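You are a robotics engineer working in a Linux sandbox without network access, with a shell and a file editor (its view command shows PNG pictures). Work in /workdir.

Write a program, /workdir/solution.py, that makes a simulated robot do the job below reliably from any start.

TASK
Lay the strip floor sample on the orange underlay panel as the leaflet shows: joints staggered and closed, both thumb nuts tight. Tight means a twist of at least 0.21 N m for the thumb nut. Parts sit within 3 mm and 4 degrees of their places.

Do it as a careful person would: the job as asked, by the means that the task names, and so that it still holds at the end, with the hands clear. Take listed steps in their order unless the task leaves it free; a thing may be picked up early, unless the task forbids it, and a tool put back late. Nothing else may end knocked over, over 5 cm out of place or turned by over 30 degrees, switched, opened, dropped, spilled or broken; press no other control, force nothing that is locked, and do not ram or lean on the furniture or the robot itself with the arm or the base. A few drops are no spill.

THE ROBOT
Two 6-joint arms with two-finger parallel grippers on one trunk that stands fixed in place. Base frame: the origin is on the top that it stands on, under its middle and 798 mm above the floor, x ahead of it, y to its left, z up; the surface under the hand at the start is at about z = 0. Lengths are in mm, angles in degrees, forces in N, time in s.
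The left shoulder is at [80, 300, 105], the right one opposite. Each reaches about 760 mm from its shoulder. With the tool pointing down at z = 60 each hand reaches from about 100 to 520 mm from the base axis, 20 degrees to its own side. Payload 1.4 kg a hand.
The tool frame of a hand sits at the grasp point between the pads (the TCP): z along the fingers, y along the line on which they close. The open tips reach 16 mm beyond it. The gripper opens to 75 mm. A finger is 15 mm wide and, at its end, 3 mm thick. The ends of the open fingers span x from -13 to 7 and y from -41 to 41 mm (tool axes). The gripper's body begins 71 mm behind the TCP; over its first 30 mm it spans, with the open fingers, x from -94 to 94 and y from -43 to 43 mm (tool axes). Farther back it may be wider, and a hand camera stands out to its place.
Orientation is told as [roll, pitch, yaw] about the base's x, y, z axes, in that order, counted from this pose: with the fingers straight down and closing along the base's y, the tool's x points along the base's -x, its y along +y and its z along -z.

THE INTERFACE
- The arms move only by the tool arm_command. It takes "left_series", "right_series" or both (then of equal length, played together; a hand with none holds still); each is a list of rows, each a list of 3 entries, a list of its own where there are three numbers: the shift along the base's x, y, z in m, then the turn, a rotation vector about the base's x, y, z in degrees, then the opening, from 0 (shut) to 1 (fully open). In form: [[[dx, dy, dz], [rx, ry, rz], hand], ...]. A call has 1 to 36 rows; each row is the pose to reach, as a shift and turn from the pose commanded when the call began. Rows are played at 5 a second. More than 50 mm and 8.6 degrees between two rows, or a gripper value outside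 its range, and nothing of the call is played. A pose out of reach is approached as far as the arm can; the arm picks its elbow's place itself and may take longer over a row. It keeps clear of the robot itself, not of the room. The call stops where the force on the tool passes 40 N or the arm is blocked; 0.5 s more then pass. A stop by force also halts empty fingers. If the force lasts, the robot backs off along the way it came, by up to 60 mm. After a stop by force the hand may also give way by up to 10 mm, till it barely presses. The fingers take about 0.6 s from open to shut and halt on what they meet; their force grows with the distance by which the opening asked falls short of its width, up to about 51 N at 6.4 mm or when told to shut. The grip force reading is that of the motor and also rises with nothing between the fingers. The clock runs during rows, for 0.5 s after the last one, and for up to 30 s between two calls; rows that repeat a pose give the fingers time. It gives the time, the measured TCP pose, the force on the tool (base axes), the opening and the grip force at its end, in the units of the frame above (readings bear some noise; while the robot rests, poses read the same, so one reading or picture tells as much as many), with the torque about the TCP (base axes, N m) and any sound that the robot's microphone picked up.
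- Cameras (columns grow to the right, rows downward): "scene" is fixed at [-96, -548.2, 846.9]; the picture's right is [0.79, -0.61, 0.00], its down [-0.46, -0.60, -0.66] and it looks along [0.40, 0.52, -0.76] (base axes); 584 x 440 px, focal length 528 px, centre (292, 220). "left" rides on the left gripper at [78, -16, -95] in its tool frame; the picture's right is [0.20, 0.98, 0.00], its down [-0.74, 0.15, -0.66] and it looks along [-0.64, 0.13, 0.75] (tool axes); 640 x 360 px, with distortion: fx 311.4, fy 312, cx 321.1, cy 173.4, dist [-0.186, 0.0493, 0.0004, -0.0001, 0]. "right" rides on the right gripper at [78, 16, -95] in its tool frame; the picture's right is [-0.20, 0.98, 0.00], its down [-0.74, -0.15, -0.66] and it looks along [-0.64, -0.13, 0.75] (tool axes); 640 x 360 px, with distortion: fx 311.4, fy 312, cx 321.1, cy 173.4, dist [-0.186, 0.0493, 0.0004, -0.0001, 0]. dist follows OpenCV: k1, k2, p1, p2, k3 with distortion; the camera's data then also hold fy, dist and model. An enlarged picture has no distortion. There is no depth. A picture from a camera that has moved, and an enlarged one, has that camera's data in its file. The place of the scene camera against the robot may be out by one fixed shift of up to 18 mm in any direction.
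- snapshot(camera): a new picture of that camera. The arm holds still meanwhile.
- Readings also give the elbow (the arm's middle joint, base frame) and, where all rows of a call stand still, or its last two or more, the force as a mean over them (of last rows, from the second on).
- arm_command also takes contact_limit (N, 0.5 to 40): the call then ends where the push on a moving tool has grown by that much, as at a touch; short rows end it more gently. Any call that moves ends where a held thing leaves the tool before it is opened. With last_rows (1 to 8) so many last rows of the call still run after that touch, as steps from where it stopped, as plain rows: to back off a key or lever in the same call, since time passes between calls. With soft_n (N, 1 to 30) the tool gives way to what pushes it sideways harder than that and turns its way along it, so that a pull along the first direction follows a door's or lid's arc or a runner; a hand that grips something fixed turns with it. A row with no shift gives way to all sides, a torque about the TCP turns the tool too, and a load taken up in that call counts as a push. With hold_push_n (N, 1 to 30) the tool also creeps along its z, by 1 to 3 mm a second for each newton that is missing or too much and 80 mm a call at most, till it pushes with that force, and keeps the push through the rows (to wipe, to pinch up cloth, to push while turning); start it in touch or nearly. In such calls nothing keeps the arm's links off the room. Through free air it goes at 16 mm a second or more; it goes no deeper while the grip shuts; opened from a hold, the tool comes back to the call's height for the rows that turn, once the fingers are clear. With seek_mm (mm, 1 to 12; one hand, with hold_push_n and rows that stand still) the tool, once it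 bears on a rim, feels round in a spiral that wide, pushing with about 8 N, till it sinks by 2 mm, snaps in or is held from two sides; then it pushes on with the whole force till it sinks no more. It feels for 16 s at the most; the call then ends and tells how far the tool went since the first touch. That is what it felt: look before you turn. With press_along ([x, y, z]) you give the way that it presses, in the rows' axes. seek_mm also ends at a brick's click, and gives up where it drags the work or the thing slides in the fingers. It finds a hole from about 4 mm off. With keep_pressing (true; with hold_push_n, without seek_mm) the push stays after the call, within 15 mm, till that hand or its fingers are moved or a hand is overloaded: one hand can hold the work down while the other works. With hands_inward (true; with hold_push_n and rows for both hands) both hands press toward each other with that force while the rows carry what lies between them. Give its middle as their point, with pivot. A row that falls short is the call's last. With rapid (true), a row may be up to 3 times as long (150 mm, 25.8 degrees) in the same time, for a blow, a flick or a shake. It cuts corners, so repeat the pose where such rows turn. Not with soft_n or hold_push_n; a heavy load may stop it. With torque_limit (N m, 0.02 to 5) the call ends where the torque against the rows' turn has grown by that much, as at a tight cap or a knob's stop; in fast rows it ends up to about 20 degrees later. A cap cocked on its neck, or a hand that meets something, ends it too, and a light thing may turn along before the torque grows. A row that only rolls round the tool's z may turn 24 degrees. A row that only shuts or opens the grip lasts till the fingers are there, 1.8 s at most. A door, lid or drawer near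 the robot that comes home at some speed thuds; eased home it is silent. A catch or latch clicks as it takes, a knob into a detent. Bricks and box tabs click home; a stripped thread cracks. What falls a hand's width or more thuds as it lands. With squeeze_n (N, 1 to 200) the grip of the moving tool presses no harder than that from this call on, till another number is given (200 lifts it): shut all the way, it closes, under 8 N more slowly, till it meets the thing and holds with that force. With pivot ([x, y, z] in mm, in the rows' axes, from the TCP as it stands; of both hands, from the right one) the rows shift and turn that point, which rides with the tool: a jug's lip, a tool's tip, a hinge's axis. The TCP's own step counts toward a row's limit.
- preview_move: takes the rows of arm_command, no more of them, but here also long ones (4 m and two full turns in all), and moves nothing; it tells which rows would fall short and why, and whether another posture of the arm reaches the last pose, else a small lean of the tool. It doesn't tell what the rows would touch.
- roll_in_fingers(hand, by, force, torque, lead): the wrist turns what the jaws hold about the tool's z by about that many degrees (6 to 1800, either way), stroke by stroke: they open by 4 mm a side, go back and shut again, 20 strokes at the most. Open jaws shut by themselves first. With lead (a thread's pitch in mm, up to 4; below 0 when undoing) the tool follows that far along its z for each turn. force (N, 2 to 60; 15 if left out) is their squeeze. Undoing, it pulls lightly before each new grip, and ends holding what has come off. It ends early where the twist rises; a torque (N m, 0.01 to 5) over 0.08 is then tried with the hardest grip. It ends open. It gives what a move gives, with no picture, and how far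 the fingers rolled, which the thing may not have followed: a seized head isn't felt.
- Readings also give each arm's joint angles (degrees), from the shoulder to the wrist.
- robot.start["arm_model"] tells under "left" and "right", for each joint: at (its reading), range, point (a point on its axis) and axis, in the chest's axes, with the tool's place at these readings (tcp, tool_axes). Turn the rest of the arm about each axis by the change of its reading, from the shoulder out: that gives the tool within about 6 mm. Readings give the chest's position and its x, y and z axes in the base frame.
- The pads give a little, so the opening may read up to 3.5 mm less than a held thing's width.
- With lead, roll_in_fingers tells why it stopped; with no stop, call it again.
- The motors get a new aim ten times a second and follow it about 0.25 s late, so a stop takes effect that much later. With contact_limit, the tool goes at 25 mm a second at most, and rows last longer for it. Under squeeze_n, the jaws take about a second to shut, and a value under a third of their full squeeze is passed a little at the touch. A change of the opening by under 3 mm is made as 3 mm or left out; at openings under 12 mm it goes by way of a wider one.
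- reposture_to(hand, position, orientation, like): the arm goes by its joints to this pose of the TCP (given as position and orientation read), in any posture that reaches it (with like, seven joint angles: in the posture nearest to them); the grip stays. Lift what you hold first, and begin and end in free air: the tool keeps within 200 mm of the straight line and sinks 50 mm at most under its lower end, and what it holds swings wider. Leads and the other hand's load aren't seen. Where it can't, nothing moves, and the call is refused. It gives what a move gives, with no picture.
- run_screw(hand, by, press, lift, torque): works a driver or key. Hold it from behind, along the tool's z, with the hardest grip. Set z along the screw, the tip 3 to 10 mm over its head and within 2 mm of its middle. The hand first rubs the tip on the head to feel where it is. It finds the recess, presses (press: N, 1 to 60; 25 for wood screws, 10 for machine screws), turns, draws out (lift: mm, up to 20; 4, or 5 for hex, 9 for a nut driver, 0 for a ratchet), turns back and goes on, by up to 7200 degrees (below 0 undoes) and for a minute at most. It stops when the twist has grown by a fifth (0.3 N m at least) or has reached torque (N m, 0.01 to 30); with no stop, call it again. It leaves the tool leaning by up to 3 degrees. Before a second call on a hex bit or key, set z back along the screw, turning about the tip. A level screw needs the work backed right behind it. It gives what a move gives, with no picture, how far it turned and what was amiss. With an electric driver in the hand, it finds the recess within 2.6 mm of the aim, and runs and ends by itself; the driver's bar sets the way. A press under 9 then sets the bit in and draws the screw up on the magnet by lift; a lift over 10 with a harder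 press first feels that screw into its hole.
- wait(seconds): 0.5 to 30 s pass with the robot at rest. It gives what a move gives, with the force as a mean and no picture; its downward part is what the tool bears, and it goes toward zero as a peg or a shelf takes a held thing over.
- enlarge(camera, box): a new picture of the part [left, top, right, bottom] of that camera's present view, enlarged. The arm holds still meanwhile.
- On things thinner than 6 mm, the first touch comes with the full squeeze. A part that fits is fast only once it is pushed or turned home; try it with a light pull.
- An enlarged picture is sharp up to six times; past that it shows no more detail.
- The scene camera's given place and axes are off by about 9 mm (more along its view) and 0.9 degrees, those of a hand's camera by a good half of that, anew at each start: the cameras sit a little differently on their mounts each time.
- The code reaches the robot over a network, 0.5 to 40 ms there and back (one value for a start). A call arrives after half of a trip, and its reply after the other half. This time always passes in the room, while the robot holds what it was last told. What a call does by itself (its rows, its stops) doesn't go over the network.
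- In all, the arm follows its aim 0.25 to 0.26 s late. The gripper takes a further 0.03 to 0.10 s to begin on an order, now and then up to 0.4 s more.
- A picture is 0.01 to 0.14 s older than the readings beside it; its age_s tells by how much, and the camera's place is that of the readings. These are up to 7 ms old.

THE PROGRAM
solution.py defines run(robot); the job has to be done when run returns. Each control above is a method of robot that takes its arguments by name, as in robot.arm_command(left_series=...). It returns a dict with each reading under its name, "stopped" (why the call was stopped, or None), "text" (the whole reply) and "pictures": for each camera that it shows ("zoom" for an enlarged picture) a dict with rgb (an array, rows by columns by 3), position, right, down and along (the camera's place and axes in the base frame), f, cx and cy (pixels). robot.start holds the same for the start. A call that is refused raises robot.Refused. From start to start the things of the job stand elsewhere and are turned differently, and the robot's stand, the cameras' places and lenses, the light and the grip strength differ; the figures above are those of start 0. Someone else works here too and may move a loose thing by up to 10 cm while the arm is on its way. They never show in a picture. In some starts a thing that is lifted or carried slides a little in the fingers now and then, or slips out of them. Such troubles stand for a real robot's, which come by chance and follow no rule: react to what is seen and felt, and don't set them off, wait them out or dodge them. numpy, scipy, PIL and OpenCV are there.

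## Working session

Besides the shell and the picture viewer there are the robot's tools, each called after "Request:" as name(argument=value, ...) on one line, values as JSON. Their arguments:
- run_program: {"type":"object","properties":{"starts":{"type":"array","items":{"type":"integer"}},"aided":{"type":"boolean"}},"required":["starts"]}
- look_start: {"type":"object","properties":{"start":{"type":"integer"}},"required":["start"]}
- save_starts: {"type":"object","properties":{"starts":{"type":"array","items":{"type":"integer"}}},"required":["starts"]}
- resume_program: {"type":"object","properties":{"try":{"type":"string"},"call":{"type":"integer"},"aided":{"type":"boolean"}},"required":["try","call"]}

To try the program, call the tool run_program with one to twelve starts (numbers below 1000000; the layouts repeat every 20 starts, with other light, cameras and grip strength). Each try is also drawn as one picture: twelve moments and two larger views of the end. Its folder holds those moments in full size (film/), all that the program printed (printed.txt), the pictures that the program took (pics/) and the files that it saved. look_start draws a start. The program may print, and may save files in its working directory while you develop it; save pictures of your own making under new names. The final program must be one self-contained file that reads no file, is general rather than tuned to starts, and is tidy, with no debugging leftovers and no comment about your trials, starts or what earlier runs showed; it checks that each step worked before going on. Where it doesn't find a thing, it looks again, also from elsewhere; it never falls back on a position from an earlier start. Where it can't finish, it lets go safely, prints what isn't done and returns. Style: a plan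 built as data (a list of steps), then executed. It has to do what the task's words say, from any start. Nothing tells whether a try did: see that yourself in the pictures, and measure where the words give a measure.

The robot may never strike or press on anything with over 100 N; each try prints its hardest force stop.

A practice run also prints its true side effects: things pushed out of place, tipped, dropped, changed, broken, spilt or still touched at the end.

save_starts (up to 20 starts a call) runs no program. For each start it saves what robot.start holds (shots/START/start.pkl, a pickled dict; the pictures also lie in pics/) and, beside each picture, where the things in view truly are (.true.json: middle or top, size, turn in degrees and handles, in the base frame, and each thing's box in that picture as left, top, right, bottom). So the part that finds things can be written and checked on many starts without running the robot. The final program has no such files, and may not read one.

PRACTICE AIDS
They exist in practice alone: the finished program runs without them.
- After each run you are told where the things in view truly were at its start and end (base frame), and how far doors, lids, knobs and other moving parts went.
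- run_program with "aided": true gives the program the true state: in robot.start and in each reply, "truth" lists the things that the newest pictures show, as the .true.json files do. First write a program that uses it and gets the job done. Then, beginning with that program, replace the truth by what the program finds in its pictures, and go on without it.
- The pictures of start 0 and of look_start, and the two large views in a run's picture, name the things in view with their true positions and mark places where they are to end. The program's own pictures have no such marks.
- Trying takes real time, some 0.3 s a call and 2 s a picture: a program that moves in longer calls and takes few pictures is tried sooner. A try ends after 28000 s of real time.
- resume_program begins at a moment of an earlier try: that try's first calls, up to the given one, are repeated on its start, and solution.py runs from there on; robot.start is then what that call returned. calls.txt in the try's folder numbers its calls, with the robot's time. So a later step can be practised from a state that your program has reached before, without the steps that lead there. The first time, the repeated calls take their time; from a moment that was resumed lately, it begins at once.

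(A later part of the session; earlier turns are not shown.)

```bash
cd /workdir; cat src/s3*.py
```

```text
# ---------------------------------------------------------------- pictures and edge fitting

FEATURES = np.array([[1 / 3, 0.8, -0.8], [1 / 3, 0.0, 1.6], [1 / 3, -0.8, -0.8]], np.float32)


class View:
    """A picture with its camera's pose and the part of it that the fingers cover."""

    def __init__(self, picture, pose):
        self.rgb = np.ascontiguousarray(picture["rgb"], np.uint8)
        self.focal = np.array([picture["f"], picture.get("fy") or picture["f"]], float)
        self.middle = np.array([picture["cx"], picture["cy"]], float) - 0.5
        self.bend = np.array(picture.get("dist", np.zeros(5)), float)
        self.size = np.array(self.rgb.shape[1::-1])
        self.pose = pose
        self.covered = np.zeros(self.rgb.shape[:2], np.uint8)

    @property
    def eye(self):
        return self.pose[:3, 3]

    def lens(self, local):
        """The pixels of points that are given in the camera's frame."""
        flat_ = np.clip(local[..., :2] / np.maximum(local[..., 2:], 1), -1.7, 1.7)
        r2 = (flat_ ** 2).sum(-1, keepdims=True)
        k1, k2, p1, p2, k3 = self.bend
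        skew = 2 * flat_[..., :1] * flat_[..., 1:] * (p1, p2) + (r2 + 2 * flat_ ** 2) * (p2, p1)
        return (flat_ * (1 + r2 * (k1 + r2 * (k2 + r2 * k3))) + skew) * self.focal + self.middle

    def pixels(self, points):
        return self.lens(apply(inv(self.pose), points))

    def cover(self, hulls, margin):
        """Marks what convex bodies, given in the camera's frame, hide."""
        self.covered[:] = 0
        for hull in (hull for hull in hulls if hull[:, Z].max() > 20):
            outline = cv2.convexHull(np.round(self.lens(hull)).astype(np.int32))
            cv2.fillConvexPoly(self.covered, outline, 1)
            cv2.polylines(self.covered, [outline], True, 1, max(1, int(2 * margin * self.focal[0] / 110)))

    def shows(self, pixels, border=3):
        inside = ((pixels > border) & (pixels < self.size - 1 - border)).all(-1)
        at = np.clip(pixels, 0, self.size - 1).astype(int)
        return inside & (self.covered[at[..., 1], at[..., 0]] == 0)

    def colours(self, pixels):
        """The colours at a two-dimensional array of pixels."""
        return cv2.remap(self.rgb, pixels.astype(np.float32), None, cv2.INTER_LINEAR,
                         borderMode=cv2.BORDER_REPLICATE).astype(np.float32)


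def hidden(eye, points, faces):
    """Which points lie behind one of the parallelograms (corner, side, side)."""
    corner, u, v = faces[:, 0], faces[:, 1], faces[:, 2]
    normal = np.cross(u, v)
    area = (normal ** 2).sum(1, keepdims=True)
    rays, offset = points - eye, eye - corner
    share = -(offset * normal).sum(1) / (rays @ normal.T + 1e-9)
    hit = (share > 0) & (share < 1 - 0.6 / norm(rays)[:, None])
    for axis in (np.cross(v, normal) / area, np.cross(normal, u) / area):
        along = (offset * axis).sum(1) + share * (rays @ axis.T)
        hit &= (along > 0) & (along < 1)
    return hit.any(1)


def visible_edges(thing, view, others):
    """The numbers of the thing's edge points that the view shows, and which are on its outline."""
    shape = thing.shape
    facing = (unit(apply(inv(thing.pose), view.eye) - shape.points) * shape.normals).sum(-1)
    outline = (facing[0] > 0) != (facing[1] > 0)
    points = apply(thing.pose, shape.points)
    shown = np.where(shape.outline_only, outline, facing.max(0) > 0.02) & view.shows(view.pixels(points))
    index = np.flatnonzero(shown)
    if len(index):
        ray = thing.centre - view.eye
        faces = [thing.faces]
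        for other in others:
            to_other = other.centre - view.eye
            nearest_on_ray = ray * np.clip(to_other @ ray / (ray @ ray), 0, 1)
            if norm(to_other - nearest_on_ray) < other.shape.radius + shape.radius:
                faces.append(other.faces)
        index = index[~hidden(view.eye, points[index], np.concatenate(faces))]
    return index, outline[index]


class Probe:
    """Short lines across a thing's visible edges, and the edges that the pictures have on them.

    Offsets along a line count in its own unit, a little over a pixel. The rows of slope tell how
    far each edge moves along its line for a twist of the thing in its own frame.
    """

    def __init__(self, thing, views, others):
        self.lines = []
        columns = [(np.zeros((0, 6)), np.zeros(0), np.zeros(0, int), np.zeros(0, int))]
        for number, view in enumerate(views):
            index, outline = visible_edges(thing, view, others)
            local, to_camera = thing.shape.points[index], inv(view.pose) @ thing.pose
            pixels = view.lens(apply(to_camera, local))
            moves = np.stack([view.lens(apply(to_camera, local + axis * 0.01)) - pixels
                              for axis in np.eye(3)], -1) * 100
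            along = (moves @ thing.shape.steps[index][..., None])[..., 0]
            size = np.hypot(1, 0.25 * view.focal[0] / apply(to_camera, local)[:, Z])[:, None]
            across = unit(along)[:, ::-1] * (1, -1)
            pull = (across[:, None] @ moves)[:, 0] / size
            keep = norm(along) > 0.8
            if keep.any():
                self.lines.append((view, pixels[keep], along[keep], (across * size)[keep]))
                columns.append((np.c_[pull, np.cross(local, pull) * RAD][keep], np.where(outline, 1, 0.7)[keep],
                                index[keep], np.full(keep.sum(), number)))
        self.slope, self.weight, self.index, self.view = (np.concatenate(part) for part in zip(*columns))

    def read(self, reach):
        """Finds the peaks of contrast within that reach: their offsets and their strengths, 0 to 1."""
        offsets = np.arange(-reach - 1.5, reach + 1.6, 0.5)[:, None]
        colours = np.concatenate([
            sum(view.colours((pixels + along * share)[:, None] + across[:, None] * offsets)
                for share in (-0.36, -0.12, 0.12, 0.36))
            for view, pixels, along, across in self.lines]) / 4
        self.dazzled = colours[:, np.abs(offsets[:, 0]) <= 2].min((1, 2)) > 228
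        profiles = colours @ FEATURES
        brightness = (profiles[:, 4:, 0] + profiles[:, :-4, 0]) / 2 + 25
        contrast = norm(profiles[:, 4:] - profiles[:, :-4])
        before, here, after = contrast[:, :-2], contrast[:, 1:-1], contrast[:, 2:]
        nudge = np.clip((before - after) / np.minimum(2 * (before + after - 2 * here), -1e-6), -0.5, 0.5)
        level = (here / brightness[:, 1:-1]) ** 2
        self.reach = reach
        self.offset = offsets[3:-3, 0] + nudge / 2
        self.strength = np.where((here >= before) & (here > after), level / (level + 0.06 ** 2), 0)
        return self

    def match(self, width, moved=0):
        """For each line the best peak near the model's edge: its offset and its worth."""
        worth = self.strength * np.exp(-((self.offset - np.reshape(moved, (-1, 1))) / width) ** 2 / 2)
        best = np.arange(len(worth)), worth.argmax(1)
        return self.offset[best], worth[best]

    def search(self, spread, effort):
        """The twist, likely under that covariance, that lays the most edges on peaks."""
        random = np.random.default_rng(0)
        root = np.linalg.cholesky(spread)
        slope = (self.slope @ root).astype(np.float32)
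        count, length = self.strength.shape
        stiffness = slope.T @ slope / count
        best = None
        for width, trials in ((3, 1500), (2, 600), (1.2, 400), (0.8, 300)):
            trials = int(trials * effort)
            reward = np.zeros((count, length), np.float32)
            for lag in range(-int(width * 4), int(width * 4) + 1):
                reward = np.maximum(reward, np.roll(self.strength, lag, 1) * np.exp(-(lag / 2 / width) ** 2 / 2))
            reward = (reward - reward.mean(1, keepdims=True)) * self.weight[:, None]
            reward[:, [0, -1]] = 0
            for share in (1, 0.7, 0.4):
                if best is None:
                    tried = np.r_[np.zeros((1, 6)), random.standard_normal((2 * trials, 6)) * 0.9]
                else:
                    jump = np.linalg.cholesky(np.linalg.inv(stiffness / (width * share) ** 2 + 4 * np.eye(6)))
                    parents = best[(random.random(trials) ** 2 * len(best)).astype(int)]
                    tried = np.r_[best, parents + random.standard_normal((trials, 6)) @ jump.T]
                at = np.clip((tried.astype(np.float32) @ slope.T + self.reach) * 2 + 0.5, 0, length - 1)
                total = reward.ravel()[at.astype(np.int32) + np.arange(count, dtype=np.int32) * length].sum(1)
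                best = tried[np.argsort((tried ** 2).sum(1) - total)[:int(12 * width)]]
        return root @ best[0]


def fit(thing, views, spread, others=(), effort=1.0):
    """Moves the thing onto the edges in the views, and scores the match from 0 to 1.

    spread holds the standard deviations, or the covariance, of its pose in its own frame. The
    thing also gets the scores of its two ends, and what the pictures alone tell of its pose, as
    an information matrix.
    """
    spread = np.array(spread, float)
    spread = np.diag(spread ** 2) if spread.ndim == 1 else spread
    others = [other for other in others if other is not thing]
    start, prior, wide = thing.pose, np.linalg.inv(spread), spread
    thing.score, thing.ends, thing.seen, thing.information = 0.0, [0.0], 0, np.zeros((6, 6))
    for stage in ("wide", "narrow", "fine", "final"):
        probe = Probe(thing, views, others)
        if len(probe.slope) < 12:
            return thing
        reach = 3 * np.percentile(np.sqrt((probe.slope @ wide * probe.slope).sum(1)), 80)
        if stage == "wide" or (stage == "narrow" and reach > 4):
            reach = int(np.clip(reach, 5, 45 if stage == "wide" else 9))
            step, wide = probe.read(reach).search(wide, effort), wide * 0.1
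        else:
            probe.read(4)
            so_far, step = untwist(inv(start) @ thing.pose), np.zeros(6)
            for width in (1.4, 1.0, 0.8) if stage != "final" else (0.8, 0.7):
                offset, worth = probe.match(width, probe.slope @ step)
                weight = worth / 0.7 ** 2
                thing.information = probe.slope.T @ (probe.slope * weight[:, None])
                step = np.linalg.solve(thing.information + prior, probe.slope.T @ (weight * offset) - prior @ so_far)
        thing.pose = thing.pose @ twist(step)
    worth = probe.match(0.9, probe.slope @ step)[1]
    weight = np.where(probe.dazzled, 0.1, probe.weight)
    thing.score, thing.seen = np.average(worth, weights=weight), len(worth)
    along = thing.shape.points[probe.index, X] / thing.shape.high[X]
    thing.ends = [(worth[end] @ weight[end] + 1) / (weight[end].sum() + 3) for end in (along < -0.98, along > 0.98)]
    return thing


def level_spread(pose, across, up, tilt, yaw):
    """The covariance, in a thing's own frame, for deviations that are given in the table's axes."""
    axes = np.kron(np.eye(2), pose[:3, :3])
    return axes.T @ np.diag(np.array([across, across, up, tilt, tilt, yaw], float) ** 2) @ axes


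def best_views(thing, views, count):
    """The views that show the thing best."""
    def worth(view):
        ray = view.eye - thing.centre
        shown = view.shows(view.pixels(apply(thing.pose, thing.shape.points[::5]))).mean()
        return shown * view.focal[0] * np.sqrt(max(ray[Z], 0) / norm(ray)) / norm(ray)

    ranked = sorted(((worth(view), number) for number, view in enumerate(views)), reverse=True)
    return [views[number] for value, number in ranked[:count] if value > 0.08]


class Overhead:
    """A part of the table as a raster, on which views are drawn as if seen from straight above."""

    def __init__(self, low, high, cell):
        self.low, self.cell = np.array(low[:2], float), cell
        self.xs, self.ys = np.meshgrid(np.arange(low[0], high[0], cell), np.arange(low[1], high[1], cell))

    def points(self, z):
        return np.stack([self.xs, self.ys, np.full(self.xs.shape, z)], -1)

    def picture(self, view, z):
        """The view's colours on the plane at that height, and where it shows that plane."""
        pixels = view.pixels(self.points(z))
        return view.colours(pixels), view.shows(pixels)

    def layers(self, views, z):
        """For each view the window of the raster that it sees steeply, its colours and their weights."""
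        for view in views:
            height = view.eye[Z] - z
            low = np.maximum((view.eye[:2] - 1.2 * height - self.low) / self.cell, 0).astype(int)
            high = np.maximum((view.eye[:2] + 1.2 * height - self.low) / self.cell, 0).astype(int)
            window = np.s_[low[1]:high[1], low[0]:high[0]]
            points = self.points(z)[window]
            if min(points.shape) >= 3:
                pixels, distance = view.pixels(points), norm(points - view.eye)
                shown = cv2.erode(view.shows(pixels).astype(np.uint8), np.ones((3, 3)))
                yield window, view.colours(pixels), shown * (height / distance) ** 3 * np.minimum(400 / distance, 1.3) ** 2

    def blend(self, views, z, feature):
        """The mean of a feature of red, green and blue on the plane at that height; nan where nothing shows it."""
        total, weights = np.zeros(self.xs.shape), np.zeros(self.xs.shape)
        for window, colours, weight in self.layers(views, z):
            total[window] += weight * feature(*np.moveaxis(colours + 5, -1, 0))
            weights[window] += weight
        return total / np.where(weights > 0.02, weights, np.nan)

    def edges(self, views, heights):
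        """The edges on which the views agree at one of the heights, as strength times exp(2i angle)."""
        best = np.zeros(self.xs.shape, complex)
        for z in heights:
            total, weights = np.zeros(self.xs.shape, complex), np.full(self.xs.shape, 0.25)
            for window, colours, weight in self.layers(views, z):
                features = colours @ FEATURES
                slopes = cv2.Sobel(features, -1, 1, 0) + 1j * cv2.Sobel(features, -1, 0, 1)
                tensor = (slopes ** 2).sum(-1) / (4 * features[..., 0] + 100) ** 2
                total[window] += weight * tensor / (np.abs(tensor) + 0.15 ** 2)
                weights[window] += weight
            best = np.where(np.abs(total / weights) > np.abs(best), total / weights, best)
        return best

    def under(self, thing, margin):
        """The cells under a level thing."""
        local = np.abs(apply(inv(thing.pose), self.points(0)) - thing.shape.centre)[..., :2]
        return (local < (thing.shape.high - thing.shape.centre)[:2] + margin).all(-1)

    def stamp(self, size, yaw, margin=4):
        """For the cells round the middle of a rectangle, how far they lie beyond its ends and its sides."""
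        reach = int((np.hypot(*size) / 2 + margin) / self.cell)
        steps = np.arange(-reach, reach + 1) * self.cell
        local = apply(spin(Z, -yaw), np.stack([*np.meshgrid(steps, steps), np.zeros((len(steps),) * 2)], -1))
        return np.abs(local[..., X]) - size[0] / 2, np.abs(local[..., Y]) - size[1] / 2

    def mean(self, values, weights):
        return cv2.filter2D(values.astype(np.float32), -1, (weights / weights.sum()).astype(np.float32),
                            borderType=cv2.BORDER_CONSTANT)

    def filled(self, merit, size, yaw):
        """The mean merit within a rectangle round each cell."""
        return self.mean(merit, np.clip(0.5 - np.maximum(*self.stamp(size, yaw)) / self.cell, 0, 1))

    def stands_out(self, values, size, yaw, gap):
        """How far the values within a rectangle round each cell exceed those beyond a gap round it."""
        beyond, known = np.maximum(*self.stamp(size, yaw, gap + 10)), ~np.isnan(values)
        inner, outer = (self.mean(np.nan_to_num(values), zone) / np.maximum(self.mean(known, zone), 1e-3)
                        for zone in (beyond < 0, (beyond > gap) & (beyond < gap + 10)))
        return (inner - outer) * (self.mean(known, beyond < gap + 10) > 0.7)

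    def outlined(self, edges, size, yaw):
        """How well the edges draw a rectangle round each cell."""
        ends, sides = self.stamp(size, yaw)
        across = (edges * np.exp(-2j * yaw * RAD)).real
        return (0.4 * self.mean(across, np.exp(-(ends / 1.8) ** 2) * (sides < 0))
                - 0.6 * self.mean(across, np.exp(-(sides / 2.2) ** 2) * (ends < 0)))

    def peaks(self, rating, yaws, count=1, allowed=True, apart=(22, 22)):
        """The best places and yaws by a rating that gives a map for each yaw: rows of merit, x, y, yaw."""
        best, turned = np.full(self.xs.shape, -9.0), np.zeros(self.xs.shape)
        for yaw in yaws:
            merit = np.where(allowed, rating(yaw), -9)
            turned, best = np.where(merit > best, yaw, turned), np.maximum(best, merit)
        found = []
        for _ in range(count):
            at = np.unravel_index(best.argmax(), best.shape)
            found.append((best[at], self.xs[at], self.ys[at], turned[at]))
            local = apply(inv(flat(self.xs[at], self.ys[at], 0, turned[at])), self.points(0))
            best[norm(local[..., :2] / apart) < 1] = -9
        return found
```

```bash
cd /workdir; cat src/s6*.py
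```

```text
# ---------------------------------------------------------------- finding things

STOCK = {SKIRTING: 1, LONG: 4, THRESHOLD: 1, SHORT: 4, NUT: 2}
# The rectangle that each part shows from above, and the ways in which it may lie on a footprint.
OUTLINES = {SKIRTING: (240, 34), THRESHOLD: (240, 47), LONG: (145, 46), SHORT: (95, 46), NUT: (22, 22)}
WAYS = {SKIRTING: [((240, 22), np.eye(4)), ((240, 50), shift(0, -25, 11) @ spin(X, -90)),
                   ((240, 38), shift(0, 22, 11) @ spin(X, 90))],
        THRESHOLD: [((240, 44), shift(y=2))], LONG: [((145, 45), shift(y=-2))], SHORT: [((95, 45), shift(y=-2))]}


def find_board(cell, views):
    """The blue board under the panel."""
    middle = cell.panel.centre
    overhead = Overhead(middle - (420, 620, 0), middle + (420, 620, 0), 8)
    blueness = overhead.blend(views, BOARD_TOP, lambda red, green, blue: (blue - red) / (red + green + blue))
    wood, blue = np.nanpercentile(blueness, (35, 93))
    merit = np.nan_to_num(np.clip(((blueness - wood) / (blue - wood) - 0.75) * 5, -0.4, 1))
    merit[overhead.under(cell.panel, 0)] = 1
    (_, x, y, yaw), = overhead.peaks(lambda yaw: overhead.filled(merit, (760, 380), yaw), range(-180, 0, 2))
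    board = Thing(BOARD, flat(x, y, 0, yaw))
    fit(board, best_views(board, views, 12), (10, 10, 0.5, 0.05, 0.05, 1.5), [cell.panel])
    dev.say('board', round(board.score, 2), board.pose[:3, 3], yaw_of(board.pose))  #dev
    board.pose = levelled(board.pose, 0)
    return board if board.score > 0.45 else None


def find_leaflet(cell, views):
    """The leaflet that leans behind the board."""
    tries = []
    for along, yaw in itertools.product((-70, -25, 25, 70), (-5, 5)):
        leaflet = Thing(LEAFLET, cell.board.pose @ flat(along, 253, 0, yaw) @ spin(X, LEAFLET_SLOPE))
        seeing = best_views(leaflet, views, 7)
        for across, turn in ((18, 3.5), (4, 1)):
            fit(leaflet, seeing, level_spread(leaflet.pose, across, 1, 0.5, turn), [cell.panel], 0.6)
        tries.append(leaflet)
    leaflet = max(tries, key=lambda leaflet: leaflet.score)
    dev.say('leaflet', np.array([t.score for t in tries]), leaflet.pose[:3, 3], yaw_of(leaflet.pose))  #dev
    return leaflet if leaflet.score > 0.55 else None


def resting_poses(ground, size, x, y, yaw):
    """The poses in which a flat bottom of that size may rest on the ground about there."""
    spots = grid(spaced(2 - size[0] / 2, size[0] / 2 - 2, 4), spaced(2 - size[1] / 2, size[1] / 2 - 2, 4), [0])
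    heights = np.round(ground.heights(apply(flat(x, y, 0, yaw), spots)))
    if np.ptp(heights) < 2:
        return [flat(x, y, heights.max(), yaw)]
    poses = []
    for u, v in ((0, 0), (5, 0), (-5, 0), (0, 5), (0, -5)):
        plane = linprog((u, v, 1), -np.c_[spots[:, :2], np.ones(len(spots))], -heights, bounds=(None, None)).x
        pose = flat(x, y, plane[2], yaw) @ twist(np.r_[0, 0, 0, np.arctan([plane[1], -plane[0]]) / RAD, 0])
        if tilt_of(pose) < 30 and all(norm(untwist(inv(pose) @ other)[3:]) > 3.5 for other in poses):
            poses.append(pose)
    return poses or [flat(x, y, heights.max(), yaw)]


def nut_poses(ground, x, y):
    """The poses in which a nut may rest about there: upright, on a stud, or leaning on a step."""
    ring = apply(spin(Z, np.arange(0, 360, 15)), (17, 0, 0))
    heights = ground.heights(ring + (x, y, 0))
    on_stud = spaced(heights.max(), ground.heights(np.array([x, y]), 4), 3)
    poses = [flat(x, y, z, 0) for z in np.unique(np.round([heights.min(), *on_stud]))]
    if np.ptp(heights) > 2:
        uphill = (ring * (heights - heights.mean())[:, None]).sum(0)
        for lean, rise in ((13, 9), (28, 11), (46, 12)):
            pose = flat(x, y, heights.min() + rise, np.arctan2(uphill[Y], uphill[X]) / RAD)
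            poses.append(pose @ spin(Y, -lean) @ shift(z=-NUT_HEIGHT / 2))
    return poses


def quality(thing):
    """A score that is low unless much of a nut shows, or both ends of a long part match as well."""
    if thing.shape is NUT:
        return thing.score * min(thing.seen / 60, 1)
    return min(thing.score, (thing.score + min(thing.ends)) / 2 + 0.05)


def ranked_fits(shape, poses, views, others):
    """The matches that the shape makes when it starts from each of these poses, the best first."""
    tries = [Thing(shape, pose) for pose in poses]
    views = best_views(tries[0], views, 6)
    for thing in tries:
        tilt = 5 if shape is NUT else 0.4 + 2 * (np.abs(thing.pose[Z, :3]).max() < 0.9995)
        spread = level_spread(thing.pose, {NUT: 3, SKIRTING: 3.5}.get(shape, 2.2), 1, tilt, 2)
        spread[X, X] += (shape.radius / 30) ** 2
        fit(thing, views, spread, others, 0.25)
    return sorted(tries, key=quality, reverse=True)


def other_poses(ground, thing):
    """All the poses in which the part might lie where it is thought to be."""
    return lying_poses(ground, thing.shape, *thing.centre[:2], yaw_of(thing.pose))


def inner_points(thing):
    return apply(thing.pose, grid(*(spaced(low + 5, high - 5, 9) for low, high in zip(thing.shape.low, thing.shape.high))))


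def overlap(thing, other):
    """Whether two things claim the same space."""
    for a, b in ((thing, other), (other, thing)):
        local = apply(inv(b.pose), inner_points(a))
        if ((local > b.shape.low) & (local < b.shape.high)).all(1).any():
            return True
    return False


def lying_poses(ground, shape, x, y, yaw):
    """The poses in which a part may lie about there, with its length along that yaw."""
    if shape is NUT:
        return nut_poses(ground, x, y)
    return [pose @ spin(Z, turn) @ way for size, way in WAYS[shape]
            for pose in resting_poses(ground, size, x, y, yaw) for turn in (0, 180)]


class Search:
    """Looks for parts in the views, between two corners of the table."""

    def __init__(self, cell, views, low, high, on_panel):
        self.cell, self.views, self.overhead = cell, views, Overhead(low, high, 2)
        self.ground = cell.bare_ground()
        self.floors = np.array([6] + on_panel * [BOARD_TOP + UNDERLAY, BOARD_TOP + UNDERLAY + STRIP_HEIGHT])
        points = self.overhead.points(0)
        self.floor = np.abs(self.ground.heights(points)[..., None] - self.floors).argmin(-1)
        self.edges = self.overhead.edges(views, np.r_[20, 23, 27, 31, self.floors[1:] + 18])
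        self.allowed = on_panel | ~self.overhead.under(cell.panel, 10)
        if cell.leaflet:
            local = apply(inv(levelled(cell.leaflet.pose, 0)), points)
            self.allowed &= (local[..., Y] < -5) | (np.abs(local[..., X]) > 205 + local[..., Y] / 3)
        self.found = []

    def map(self, rise, feature):
        values = np.choose(self.floor, [self.overhead.blend(self.views, z + rise, feature) for z in self.floors])
        return np.where(self.allowed, values, np.nan)

    def rating(self, shape):
        """What rates the places of a part: the skirting's lack of colour, a nut's yellow, else an outline."""
        overhead, size = self.overhead, OUTLINES[shape]
        if shape is SKIRTING:
            white = self.map(24, lambda red, green, blue:
                             green * np.clip(1.4 - np.abs((blue - red) / (red + green + blue) + 0.045) / 0.06, 0, 1))
            return lambda yaw: overhead.stands_out(white, size, yaw, 10)
        if shape is NUT:
            yellow = self.map(11, lambda red, green, blue: np.clip(green - 0.3 * red - 0.7 * blue, 10, 45))
            return lambda yaw: overhead.stands_out(yellow, size, yaw, 4)
        return lambda yaw: overhead.outlined(self.edges, size, yaw)

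    def candidates(self, shape, count):
        """The shape fitted at the best rated places that no part found so far explains."""
        yaws, others = [0] if shape is NUT else range(0, 180, 3), self.cell.things() + self.found
        peaks = self.overhead.peaks(self.rating(shape), yaws, 3 + 2 * count, self.allowed, (30, 22))
        for merit, x, y, yaw in peaks:
            if merit > peaks[0][0] * {NUT: 0.15, SKIRTING: 0.8}.get(shape, 0.55):
                spots = apply(flat(x, y, 0, yaw), grid([0], (-9, 0, 9) if shape in (SKIRTING, THRESHOLD) else [0], [0]))
                poses = [pose for spot in spots for pose in lying_poses(self.ground, shape, *spot[:2], yaw)]
                thing = ranked_fits(shape, poses, self.views, others)[0]
                if thing.score > 0.42 and quality(thing) < 0.7:
                    again = ranked_fits(shape, other_poses(self.ground, thing), self.views, others)[0]
                    thing = max(thing, again, key=quality)
                thing.merit = merit  #dev
                dev.G.setdefault('cand', []).append(thing)  #dev
                yield thing

    def take(self, thing):
        self.found.append(thing)
        local = apply(inv(thing.pose), self.overhead.points(thing.centre[Z])) - thing.shape.centre
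        beyond = (np.abs(local) - (thing.shape.high - thing.shape.centre)).max(-1)
        self.allowed &= beyond > 0
        self.edges[beyond < 4] = 0

    def credit(self, thing):
        """The quality of a match; less where a close look has found nothing, and none inside the ground."""
        points = inner_points(thing)
        if (points[:, Z] + 5 < self.ground.heights(points)).mean() > 0.3:
            return 0
        return quality(thing) - 0.12 * any(overlap(thing, other) for other in self.cell.disproved[-3:])

    def find(self, wanted, doubtful):
        """The parts that show well enough, at most so many of each shape as are wanted."""
        for shape in (shape for shape in STOCK if wanted.get(shape)):
            things = list(self.candidates(shape, wanted[shape])) + [thing for thing in doubtful if thing.shape is shape]
            for thing in sorted(things, key=self.credit, reverse=True):
                if (self.credit(thing) > 0.54 and sum(other.shape is shape for other in self.found) < wanted[shape]
                        and not any(overlap(thing, other) for other in self.cell.parts + self.found)):
                    self.take(thing)
        return self.found


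def sight_panel(cell, views, pose, spread, others=()):
    """The panel fitted from a pose, with what is laid on it standing in the way."""
    laid = [Thing(thing.shape, pose @ inv(cell.panel.pose) @ thing.pose) for thing in cell.laid]
    return fit(Thing(PANEL, pose), views, spread, laid + cell.parts + list(others))


def refind_panel(cell, views):
    """Looks for the panel where it was, then round about; tells whether it was found."""
    views, spread = best_views(cell.panel, views, 6), (3, 3, 0.5, 0.1, 0.1, 1)
    panel = sight_panel(cell, views, cell.panel.pose, spread)
    if panel.score < 0.62:
        middle, yaw = cell.panel.centre, yaw_of(cell.panel.pose)
        overhead = Overhead(middle - 330, middle + 330, 3)
        edges = overhead.edges(views, BOARD_TOP + np.array([0, UNDERLAY, RAIL_TOP, WALL_TOP]))
        near = np.hypot(overhead.xs - middle[X], overhead.ys - middle[Y]) < 150
        peaks = overhead.peaks(lambda turn: overhead.outlined(edges, (262, 255), turn),
                               yaw + np.arange(-45, 45, 1.5), 8, near, (12, 12))
        tries = [sight_panel(cell, views, flat(x, y, BOARD_TOP, turn + quarter), (5, 5, 0.5, 0.1, 0.1, 1.5))
                 for _, x, y, turn in peaks for quarter in (0, -90, 90)]
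        panel = sight_panel(cell, views, max(tries + [panel], key=lambda panel: panel.score).pose, spread)
    dev.note('refind', cell, panel, views, untwist(inv(cell.panel.pose) @ panel.pose))  #dev
    if panel.score > 0.55:
        cell.move_panel(panel.pose)
    return panel.score > 0.55


def missing_parts(cell):
    known = collections.Counter(thing.shape for thing in cell.parts + cell.laid + [arm.load for arm in cell.arms] if thing)
    return {shape: count - known[shape] for shape, count in STOCK.items() if count > known[shape]}


def take_stock(cell, views=()):
    """Finds where the panel and all loose parts are now, looking again while something is missing."""
    cell.sure, views, fresh = False, list(views), not views
    for arm in cell.arms:
        arm.drift = np.eye(4)
    middle = cell.board.centre
    low, high = np.array([0, middle[Y] - 600, 0]), middle + (370, 600, 0)
    for attempt in range(4):
        for arm in cell.arms:
            nearest = 60 if attempt else 140
            spots = grid(spaced(nearest, middle[X] + 270, 40), spaced(-60, 500, 40) * arm.side + middle[Y], [15])
            views += cell.scan(arm, spots, 5 if fresh and not attempt else 2, views)
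        if not refind_panel(cell, views):
            continue
        known = [ranked_fits(part.shape, [part.pose], views, cell.all_but(part))[0] for part in cell.parts]
        cell.parts = [part for part in known if quality(part) > 0.66]
        if missing_parts(cell):
            search = Search(cell, views, low, high, fresh or attempt > 0)
            cell.parts += search.find(missing_parts(cell), [part for part in known if part not in cell.parts])
        dev.say('stock', [(p.shape.name[:3], *p.centre.round().tolist(), round(yaw_of(p.pose)), round(quality(p), 2)) for p in cell.parts])  #dev
        if not missing_parts(cell):
            break
    else:
        if not refind_panel(cell, views):
            raise Trouble("the panel is not to be found")
    cell.sure = True


def survey(cell):
    """Calibrates the arms and finds everything on the table."""
    for last in (False, False, True):
        try:
            views = calibrate(cell)
            break
        except cell.mishaps as trouble:
            if last:
                raise
            print("Calibrating anew: %s" % trouble)
    for _ in range(3):
        cell.board = find_board(cell, views)
        if cell.board:
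            cell.leaflet = find_leaflet(cell, views)
            return take_stock(cell, views)
        for arm in cell.arms:
            views += cell.scan(arm, grid(spaced(130, 680, 50), spaced(-150, 620, 50) * arm.side, [15]), 3, views)
    raise Trouble("the work board is not to be found")
```

```bash
cd /workdir; cat src/s7*.py
```

```text
# ---------------------------------------------------------------- choosing grips

# A move takes a part with the tool at a pose in the part's frame, to its goal or to a new grip.
Move = collections.namedtuple("Move", "cost part arm grip width staged")


class Grips:
    """The ways to take a shape from above as it lies in a frame: tool poses in its own frame, with their costs.

    A rough grip meets the faces at a slant, and only serves to bring a part nearer. A grip costs
    more if the hand's camera sees no end or hole of the part from close by.
    """

    def __init__(self, shape, width, offsets, depths, slant, pitches=range(-36, 37, 6), lying=np.eye(4)):
        turns, leans = [0] if shape is NUT else (0, 180), np.unique(np.linspace(-slant, slant, 5))
        turn, offset, depth, pitch, lean = grid(turns, offsets, depths, pitches, leans).T
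        poses = spin(X, lean) @ spin(Z, turn) @ spin(Y, pitch) @ FINGERS_DOWN @ shift(-1, 0, -10)
        lowest = apply(poses, both_fingers(FINGER_ENDS, width + 10))[..., Z].min(-1)
        poses = inv(lying) @ shift(offset, apply(lying, shape.centre)[Y], depth - lowest) @ poses
        cost = (2 * offset / shape.high[X]) ** 2 + (pitch / 25) ** 2 + np.abs(depth - depths[0]) / 5 + np.abs(lean) / 3
        if shape is not NUT:
            mark = STUD_X + 4 if shape is THRESHOLD else shape.high[X]
            marks = apply(inv(poses), grid((-mark, mark), [0], [min(shape.high[Z], 25)])) - (78, 0, -95)
            bearings = np.arctan2(-marks[..., X], marks[..., Z]) / RAD
            cost += (2 + shape.high[X] / 100) * ~((bearings > 16) & (bearings < 52)).any(-1)
        body = apply(poses, GRIPPER_BODY)
        clear = ~((body > shape.low - 6) & (body < shape.high + 6)).all(-1).any(-1)
        self.width, self.poses, self.cost, self.rough = width, poses[clear], cost[clear], lean[clear] != 0


def righting_grips(lying, depths):
    """Grips near an end of a skirting on its back or face, to stand it up with that end jutting over an edge."""
    grips = Grips(SKIRTING, 50, (-90, -75, 75, 90), depths, 0, lying=lying)
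    inward = -np.sign(grips.poses[:, X, 3])
    grips.cost += 5 * (grips.poses[:, X, X] * inward < 0) + 15 * np.maximum(0.4 - grips.poses[:, X, Z] * inward, 0)
    return grips


RIGHTING_GRIPS = {-1: righting_grips(WAYS[SKIRTING][1][1], [2.2]), 1: righting_grips(WAYS[SKIRTING][2][1], (4, 11.5))}
GRIPS = {LONG: Grips(LONG, 50, range(-50, 51, 10), (2.5, 5.5), 10),
         SHORT: Grips(SHORT, 50, range(-30, 31, 10), (2.5, 5.5), 10),
         THRESHOLD: Grips(THRESHOLD, 49, (-65, -50, -25, 0, 25, 50, 65), (5, 7.5), 6),
         SKIRTING: Grips(SKIRTING, 22, range(-75, 76, 25), (14, 7, 24), 14),
         NUT: Grips(NUT, 29.5, [0], (3.5, 6), 14, range(-66, 67, 6))}
OPEN_TO_TAKE, OPEN_TO_LEAVE, STRAIGHT_RISE, HELD_SLACK = 13.0, 4.0, 20.0, 3.0


def grips_for(part):
    rising = part.pose[Z, Y]
    return RIGHTING_GRIPS[np.sign(rising)] if part.shape is SKIRTING and abs(rising) > 0.7 else GRIPS[part.shape]


def held_grip(arm):
    """The grip that the arm has on its load, as a list of one; raised a little, since fingers may graze the floor."""
    return shift(z=HELD_SLACK) @ inv(arm.load.pose)[None]


def reach_cost(arm, tools, rise=STRAIGHT_RISE):
    """What it costs to be at each tool pose and a little above it: near a joint's limit, or stretched out."""
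    q = arm.joints(tools)
    leeway = np.minimum(arm.leeway(q), arm.leeway(arm.joints(shift(z=rise) @ tools)))
    stretch = np.maximum(60 - q[..., 2], 0) / 10
    body = apply(tools, grid((-94, -30, 30, 94), (-43, 43), [-85]))
    off_feet = np.hypot(body[..., X] - 60, np.abs(body[..., Y]) - 300).min(-1) > 68
    return np.where((leeway > 1) & off_feet, 10 / np.maximum(leeway, 1) + stretch ** 2, np.inf)


def room_cost(arm, ground, tools, openings):
    """What it costs in clearance to have the hand at each tool pose, with each of the openings."""
    ends = apply(tools, np.concatenate([both_fingers(FINGER_ENDS, opening) for opening in openings]))
    roots, body = apply(tools, both_fingers(FINGER_ROOTS, max(openings))), apply(tools, GRIPPER_BODY)
    bulk = np.minimum(ground.room(roots, 5) + 3, ground.room(body, 10))
    cost = 0.8 * (ground.room(ends, 3) < 1) + 0.5 * (ground.room(ends, 5) < 1) + 12 / np.maximum(bulk, 1)
    free = (ground.room(ends, 1) > 1.2) & (bulk > 6)
    free[free] = ground.room(arm.limbs(arm.joints(tools[free])), 18) > 6
    return np.where(free, cost, np.inf)


def turned_copies(shape, pose):
    """The poses that are all the same for the part."""
    return pose @ spin(Z, np.arange(0, 360, 15.0)) if shape is NUT else pose[None]


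def hold_costs(arm, ground, tools, openings, rise=STRAIGHT_RISE):
    cost = reach_cost(arm, tools, rise)
    near = np.isfinite(cost)
    if near.any():
        cost[near] += room_cost(arm, ground, tools[near], openings)
    return cost


def leaning_copies(shape, pose):
    """A level pose and others, rolled a little about the part's length, that spare a hand some reach; with costs."""
    steps = np.array([0, -1, 1, -2, 2] if shape in (LONG, SHORT) else [0, -1, 1])
    rolled = spin(X, steps * (6 if shape in (LONG, SHORT) else 3))
    return pose @ shift(z=-apply(rolled, shape.corners)[..., Z].min(-1)) @ rolled, 3.5 * np.abs(steps)


def best_strokes(costs):
    """From the costs of the turned copies of grips on a nut: the cost and the angle of a clockwise stroke from each."""
    worst = np.maximum.accumulate([np.roll(costs, step, 0) for step in range(16)])[4:]
    angles = 15.0 * np.arange(4, 16)
    totals = worst + 600 / angles[:, None, None]
    return totals.min(0), angles[totals.argmin(0)]


def staging_poses(ground, shape, jutting):
    """Level places where a part can be put down for a new grip; if it may jut out, only its middle is borne."""
    gap, turn = (15, 10) if jutting else (30, 30 if shape is NUT else 20)
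    levels = np.array([0, BOARD_TOP, BOARD_TOP + UNDERLAY, BOARD_TOP + UNDERLAY + STRIP_HEIGHT])
    x, y, yaw = grid(spaced(170, 500, gap), spaced(-480, 480, gap), range(0, 360, turn)).T
    floor = ground.heights(np.c_[x, y])
    poses = flat(x, y, floor, yaw)[np.abs(floor[:, None] - levels[3 * jutting:]).min(-1) < 1.5]
    reach = shape.high + (4, 4, 0)
    spots = grid(spaced(-reach[X], reach[X], 15), spaced(-reach[Y], reach[Y], 15), [0])
    bearing = np.abs(spots[:, X]) < (20 if jutting else np.inf)
    spots, floor = apply(poses, spots), poses[:, Z, 3]
    return poses[(ground.heights(spots, 10).max(-1) < floor + 1.5) & (ground.heights(spots[:, bearing]).min(-1) > floor - 1.5)]


class Planner:
    """Finds the cheapest way to bring a part to a goal: in one move, or by way of a new grip.

    With no goal the part is to be put beside the panel. After a setback some chance is mixed into
    the costs, so that the same way isn't chosen again.
    """

    def __init__(self, cell, shape, goal=None, ground=None):
        self.cell, self.shape, self.grips, self.ground = cell, shape, GRIPS[shape], ground or cell.ground()
        self.goals, self.laying = None, {arm: np.full(len(self.grips.cost), np.inf) for arm in cell.arms}
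        if goal is None:
            return
        self.goals, self.lean_costs = (turned_copies(shape, goal), None) if shape is NUT else leaning_copies(shape, goal)
        for arm, costs in self.laying.items():
            costs[~self.grips.rough] = self.laying_costs(arm, self.grips.poses[~self.grips.rough]).min(0)
            costs += self.chance() + self.chance(len(costs))

    def chance(self, count=None):
        return self.cell.random.uniform(0, min(self.cell.setbacks, 4), count)

    def strokes(self, arm, grips):
        """The cost and the angle of a stroke with each grip on a nut, from each goal."""
        openings = self.grips.width + np.array([0, OPEN_TO_TAKE])
        return best_strokes(hold_costs(arm, self.ground, self.goals[:, None] @ grips, openings, 10))

    def laying_costs(self, arm, grips):
        """The cost of each grip at each goal."""
        if self.shape is NUT:
            return self.strokes(arm, grips)[0]
        costs, openings = np.full((len(self.goals), len(grips)), np.inf), self.grips.width + np.array([0, OPEN_TO_LEAVE])
        for row, goal, extra in zip(costs, self.goals, self.lean_costs):
            open_ = costs.min(0) > extra + 1
            if open_.any():
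                row[open_] = extra + hold_costs(arm, self.ground, goal @ grips[open_], openings)
        return costs

    def held_goal(self, arm):
        """The best goal for the part that the arm holds, or None."""
        costs = self.laying_costs(arm, held_grip(arm))[:, 0]
        return self.goals[costs.argmin()] if arm.grip_width == self.grips.width and np.isfinite(costs.min()) else None

    def taking(self, arm, part, ground):
        """The cost of each grip on the part where it lies, and each grip in the frame of its pose."""
        grips = grips_for(part)
        poses = turned_copies(self.shape, np.eye(4))[:, None] @ grips.poses
        sunk = np.clip(-ground.room(part.corners, 0), 0, 2)
        costs = hold_costs(arm, ground, shift(z=sunk) @ part.pose @ poses, grips.width + np.array([0, OPEN_TO_TAKE]))
        return costs.min(0) + grips.cost, poses[costs.argmin(0), np.arange(costs.shape[1])]

    @staticmethod
    def shortlist(grips, costs):
        """The numbers of the cheapest grip and of a few others that differ from it."""
        costs, chosen = costs.copy(), []
        while len(chosen) < 5 and np.isfinite(costs).any():
            chosen.append(int(costs.argmin()))
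            steps = between(grips.poses[chosen[-1]], grips.poses)
            costs[(norm(steps[:, 3:]) < 14) & (norm(steps[:, :3]) < 100)] = np.inf
        return chosen

    def stages(self, ground, width):
        """The places for a new grip on a part that is held across that width, and what it costs to go on from each."""
        stages = staging_poses(ground, self.shape, width != self.grips.width)
        onward = np.full(len(stages), 5.0 if self.shape is NUT else 60.0)
        for arm, laying in self.laying.items() if self.shape is not NUT else ():
            for number in self.shortlist(self.grips, laying + self.grips.cost):
                tools = stages @ self.grips.poses[number]
                costs = reach_cost(arm, tools, 35) + laying[number] + self.grips.cost[number]
                better = np.flatnonzero(costs < onward)
                costs = costs[better] + room_cost(arm, ground, tools[better], [self.grips.width + OPEN_TO_TAKE + 4])
                onward[better] = np.minimum(onward[better], costs)
        if self.goals is None and width == self.grips.width:
            onward = np.where(norm(stages[:, :2, 3] - self.cell.panel.centre[:2]) > 200 + self.shape.radius, 3.0, np.inf)
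        off_middle = norm(stages[:, :2, 3] - self.cell.panel.centre[:2] * 0.85)
        return stages, onward + stages[:, Z, 3] / 30 + off_middle / 250 + self.chance(len(stages))

    def best_stage(self, arm, grip, width, ground, stages, onward, slack=HELD_SLACK):
        """The cost of the best place to leave a part that is held so, and the tool's pose there."""
        if self.shape is NUT:
            grip = spin(Z, -np.arctan2(-grip[X, Y], grip[Y, Y]) / RAD) @ grip
            pitch = np.arctan2(-grip[X, Z], -grip[Z, Z]) / RAD
            relief = np.clip(pitch, -30, 30) - pitch
            stages = stages @ shift(z=9 * abs(np.sin(relief * RAD))) @ spin(Y, relief)
            onward = onward + abs(relief) / 8
        tools = stages @ grip
        costs = reach_cost(arm, tools, 35) + onward
        costs[ground.room(apply(tools, both_fingers(FINGER_ENDS[::9], width)), 2) < -slack] = np.inf
        near = np.argsort(costs)[:150]
        if not len(near):
            return np.inf, None
        costs = costs[near] + room_cost(arm, ground, shift(z=slack) @ tools[near], width + np.array([0, OPEN_TO_TAKE]))
        return costs.min(), tools[near[costs.argmin()]]

    def best_move(self, parts):
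        moves, options = [Move(np.inf, parts[0], None, None, 0, True)], []
        for part in parts:
            ground, grips = self.cell.ground_without(part), grips_for(part)
            for arm in self.cell.arms:
                costs, poses = self.taking(arm, part, ground)
                costs += self.chance()
                if grips is self.grips:
                    best = np.argmin(costs + self.laying[arm])
                    moves.append(Move(costs[best] + self.laying[arm][best], part, arm, poses[best], grips.width, False))
                options += [Move(costs[number], part, arm, poses[number], grips.width, True)
                            for number in self.shortlist(grips, costs)]
        if min(move.cost for move in moves) > 12 and options:
            options.sort(key=lambda option: option.cost)
            stages = self.stages(self.cell.ground_without(options[0].part), options[0].width)
            for option in options[:10]:
                ground = self.cell.ground_without(option.part)
                onward = self.best_stage(option.arm, option.grip, option.width, ground, *stages)[0]
                moves.append(option._replace(cost=7 + option.cost + onward))
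        return min(moves, key=lambda move: move.cost)


def pushing_poses(shape, side, opening, along, depth):
    """Poses of the hand, in the part's frame, in which the fingers just touch that side (-1 or 1) of it."""
    pitches, turns = ([0], (90, 270)) if opening else (range(-30, 31, 10), range(0, 360, 15))
    lean, pitch, turn = grid(range(-40, 41, 10), pitches, turns).T
    poses = spin(X, lean) @ spin(Y, pitch) @ spin(Z, turn) @ FINGERS_DOWN
    points = apply(poses, both_fingers(finger_points(-8, 16, 1.5), opening))
    rise = depth - points[..., Z].min(-1)
    heights = points[..., Z] + rise[:, None]
    gaps = np.min([np.where((heights > box[:, Z].min()) & (heights < box[:, Z].max()),
                            side * points[..., Y] - (side * box[:, Y]).max(), np.inf) for box in shape.boxes], 0)
    touching = np.exp(gaps.min(-1, keepdims=True) - gaps)
    middle = (points[..., X] * touching).sum(-1) / touching.sum(-1)
    return shift(along - middle, -side * gaps.min(-1), rise) @ poses


def plan_push(cell, part, frame, side, stroke, depth, back_off):
    """The arm, the opening and the pose with which to push a part by a stroke, on that side of its frame.

    Two fingers far apart push it straightest.
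    """
    ground, best = cell.ground_without(part), (np.inf, None, None, None)
    for opening, along in [(60, 0), (60, -10), (60, 10), (72, 0), (40, 0), (40, -10), (40, 10), (24, -7), (24, 7),
                           (0, 0), (0, -12), (0, 12)]:
        touches = pushing_poses(part.shape, side, opening, along, depth)
        starts, ends = (frame @ shift(y=side * y) @ touches for y in (back_off, -stroke))
        for arm in cell.arms:
            cost = (reach_cost(arm, starts) + reach_cost(arm, ends) + np.abs(arm.joints(starts) - arm.q).max(1) / 90
                    + (1 + touches[:, Z, Z]) * 8 + cell.parked(arm) + abs(along) / 12 + 8 * (1 - opening / 72) ** 3)
            near = np.argsort(cost)[:60]
            cost = (cost[near] + 2 * room_cost(arm, ground, starts[near], [opening])
                    + room_cost(arm, ground, ends[near], [opening]))
            if cost.min() < best[0]:
                best = cost.min(), arm, opening, touches[near[cost.argmin()]]
    if best[1] is None:
        raise Trouble("no way to push the %s" % part.shape.name)
    return best[1:]
```

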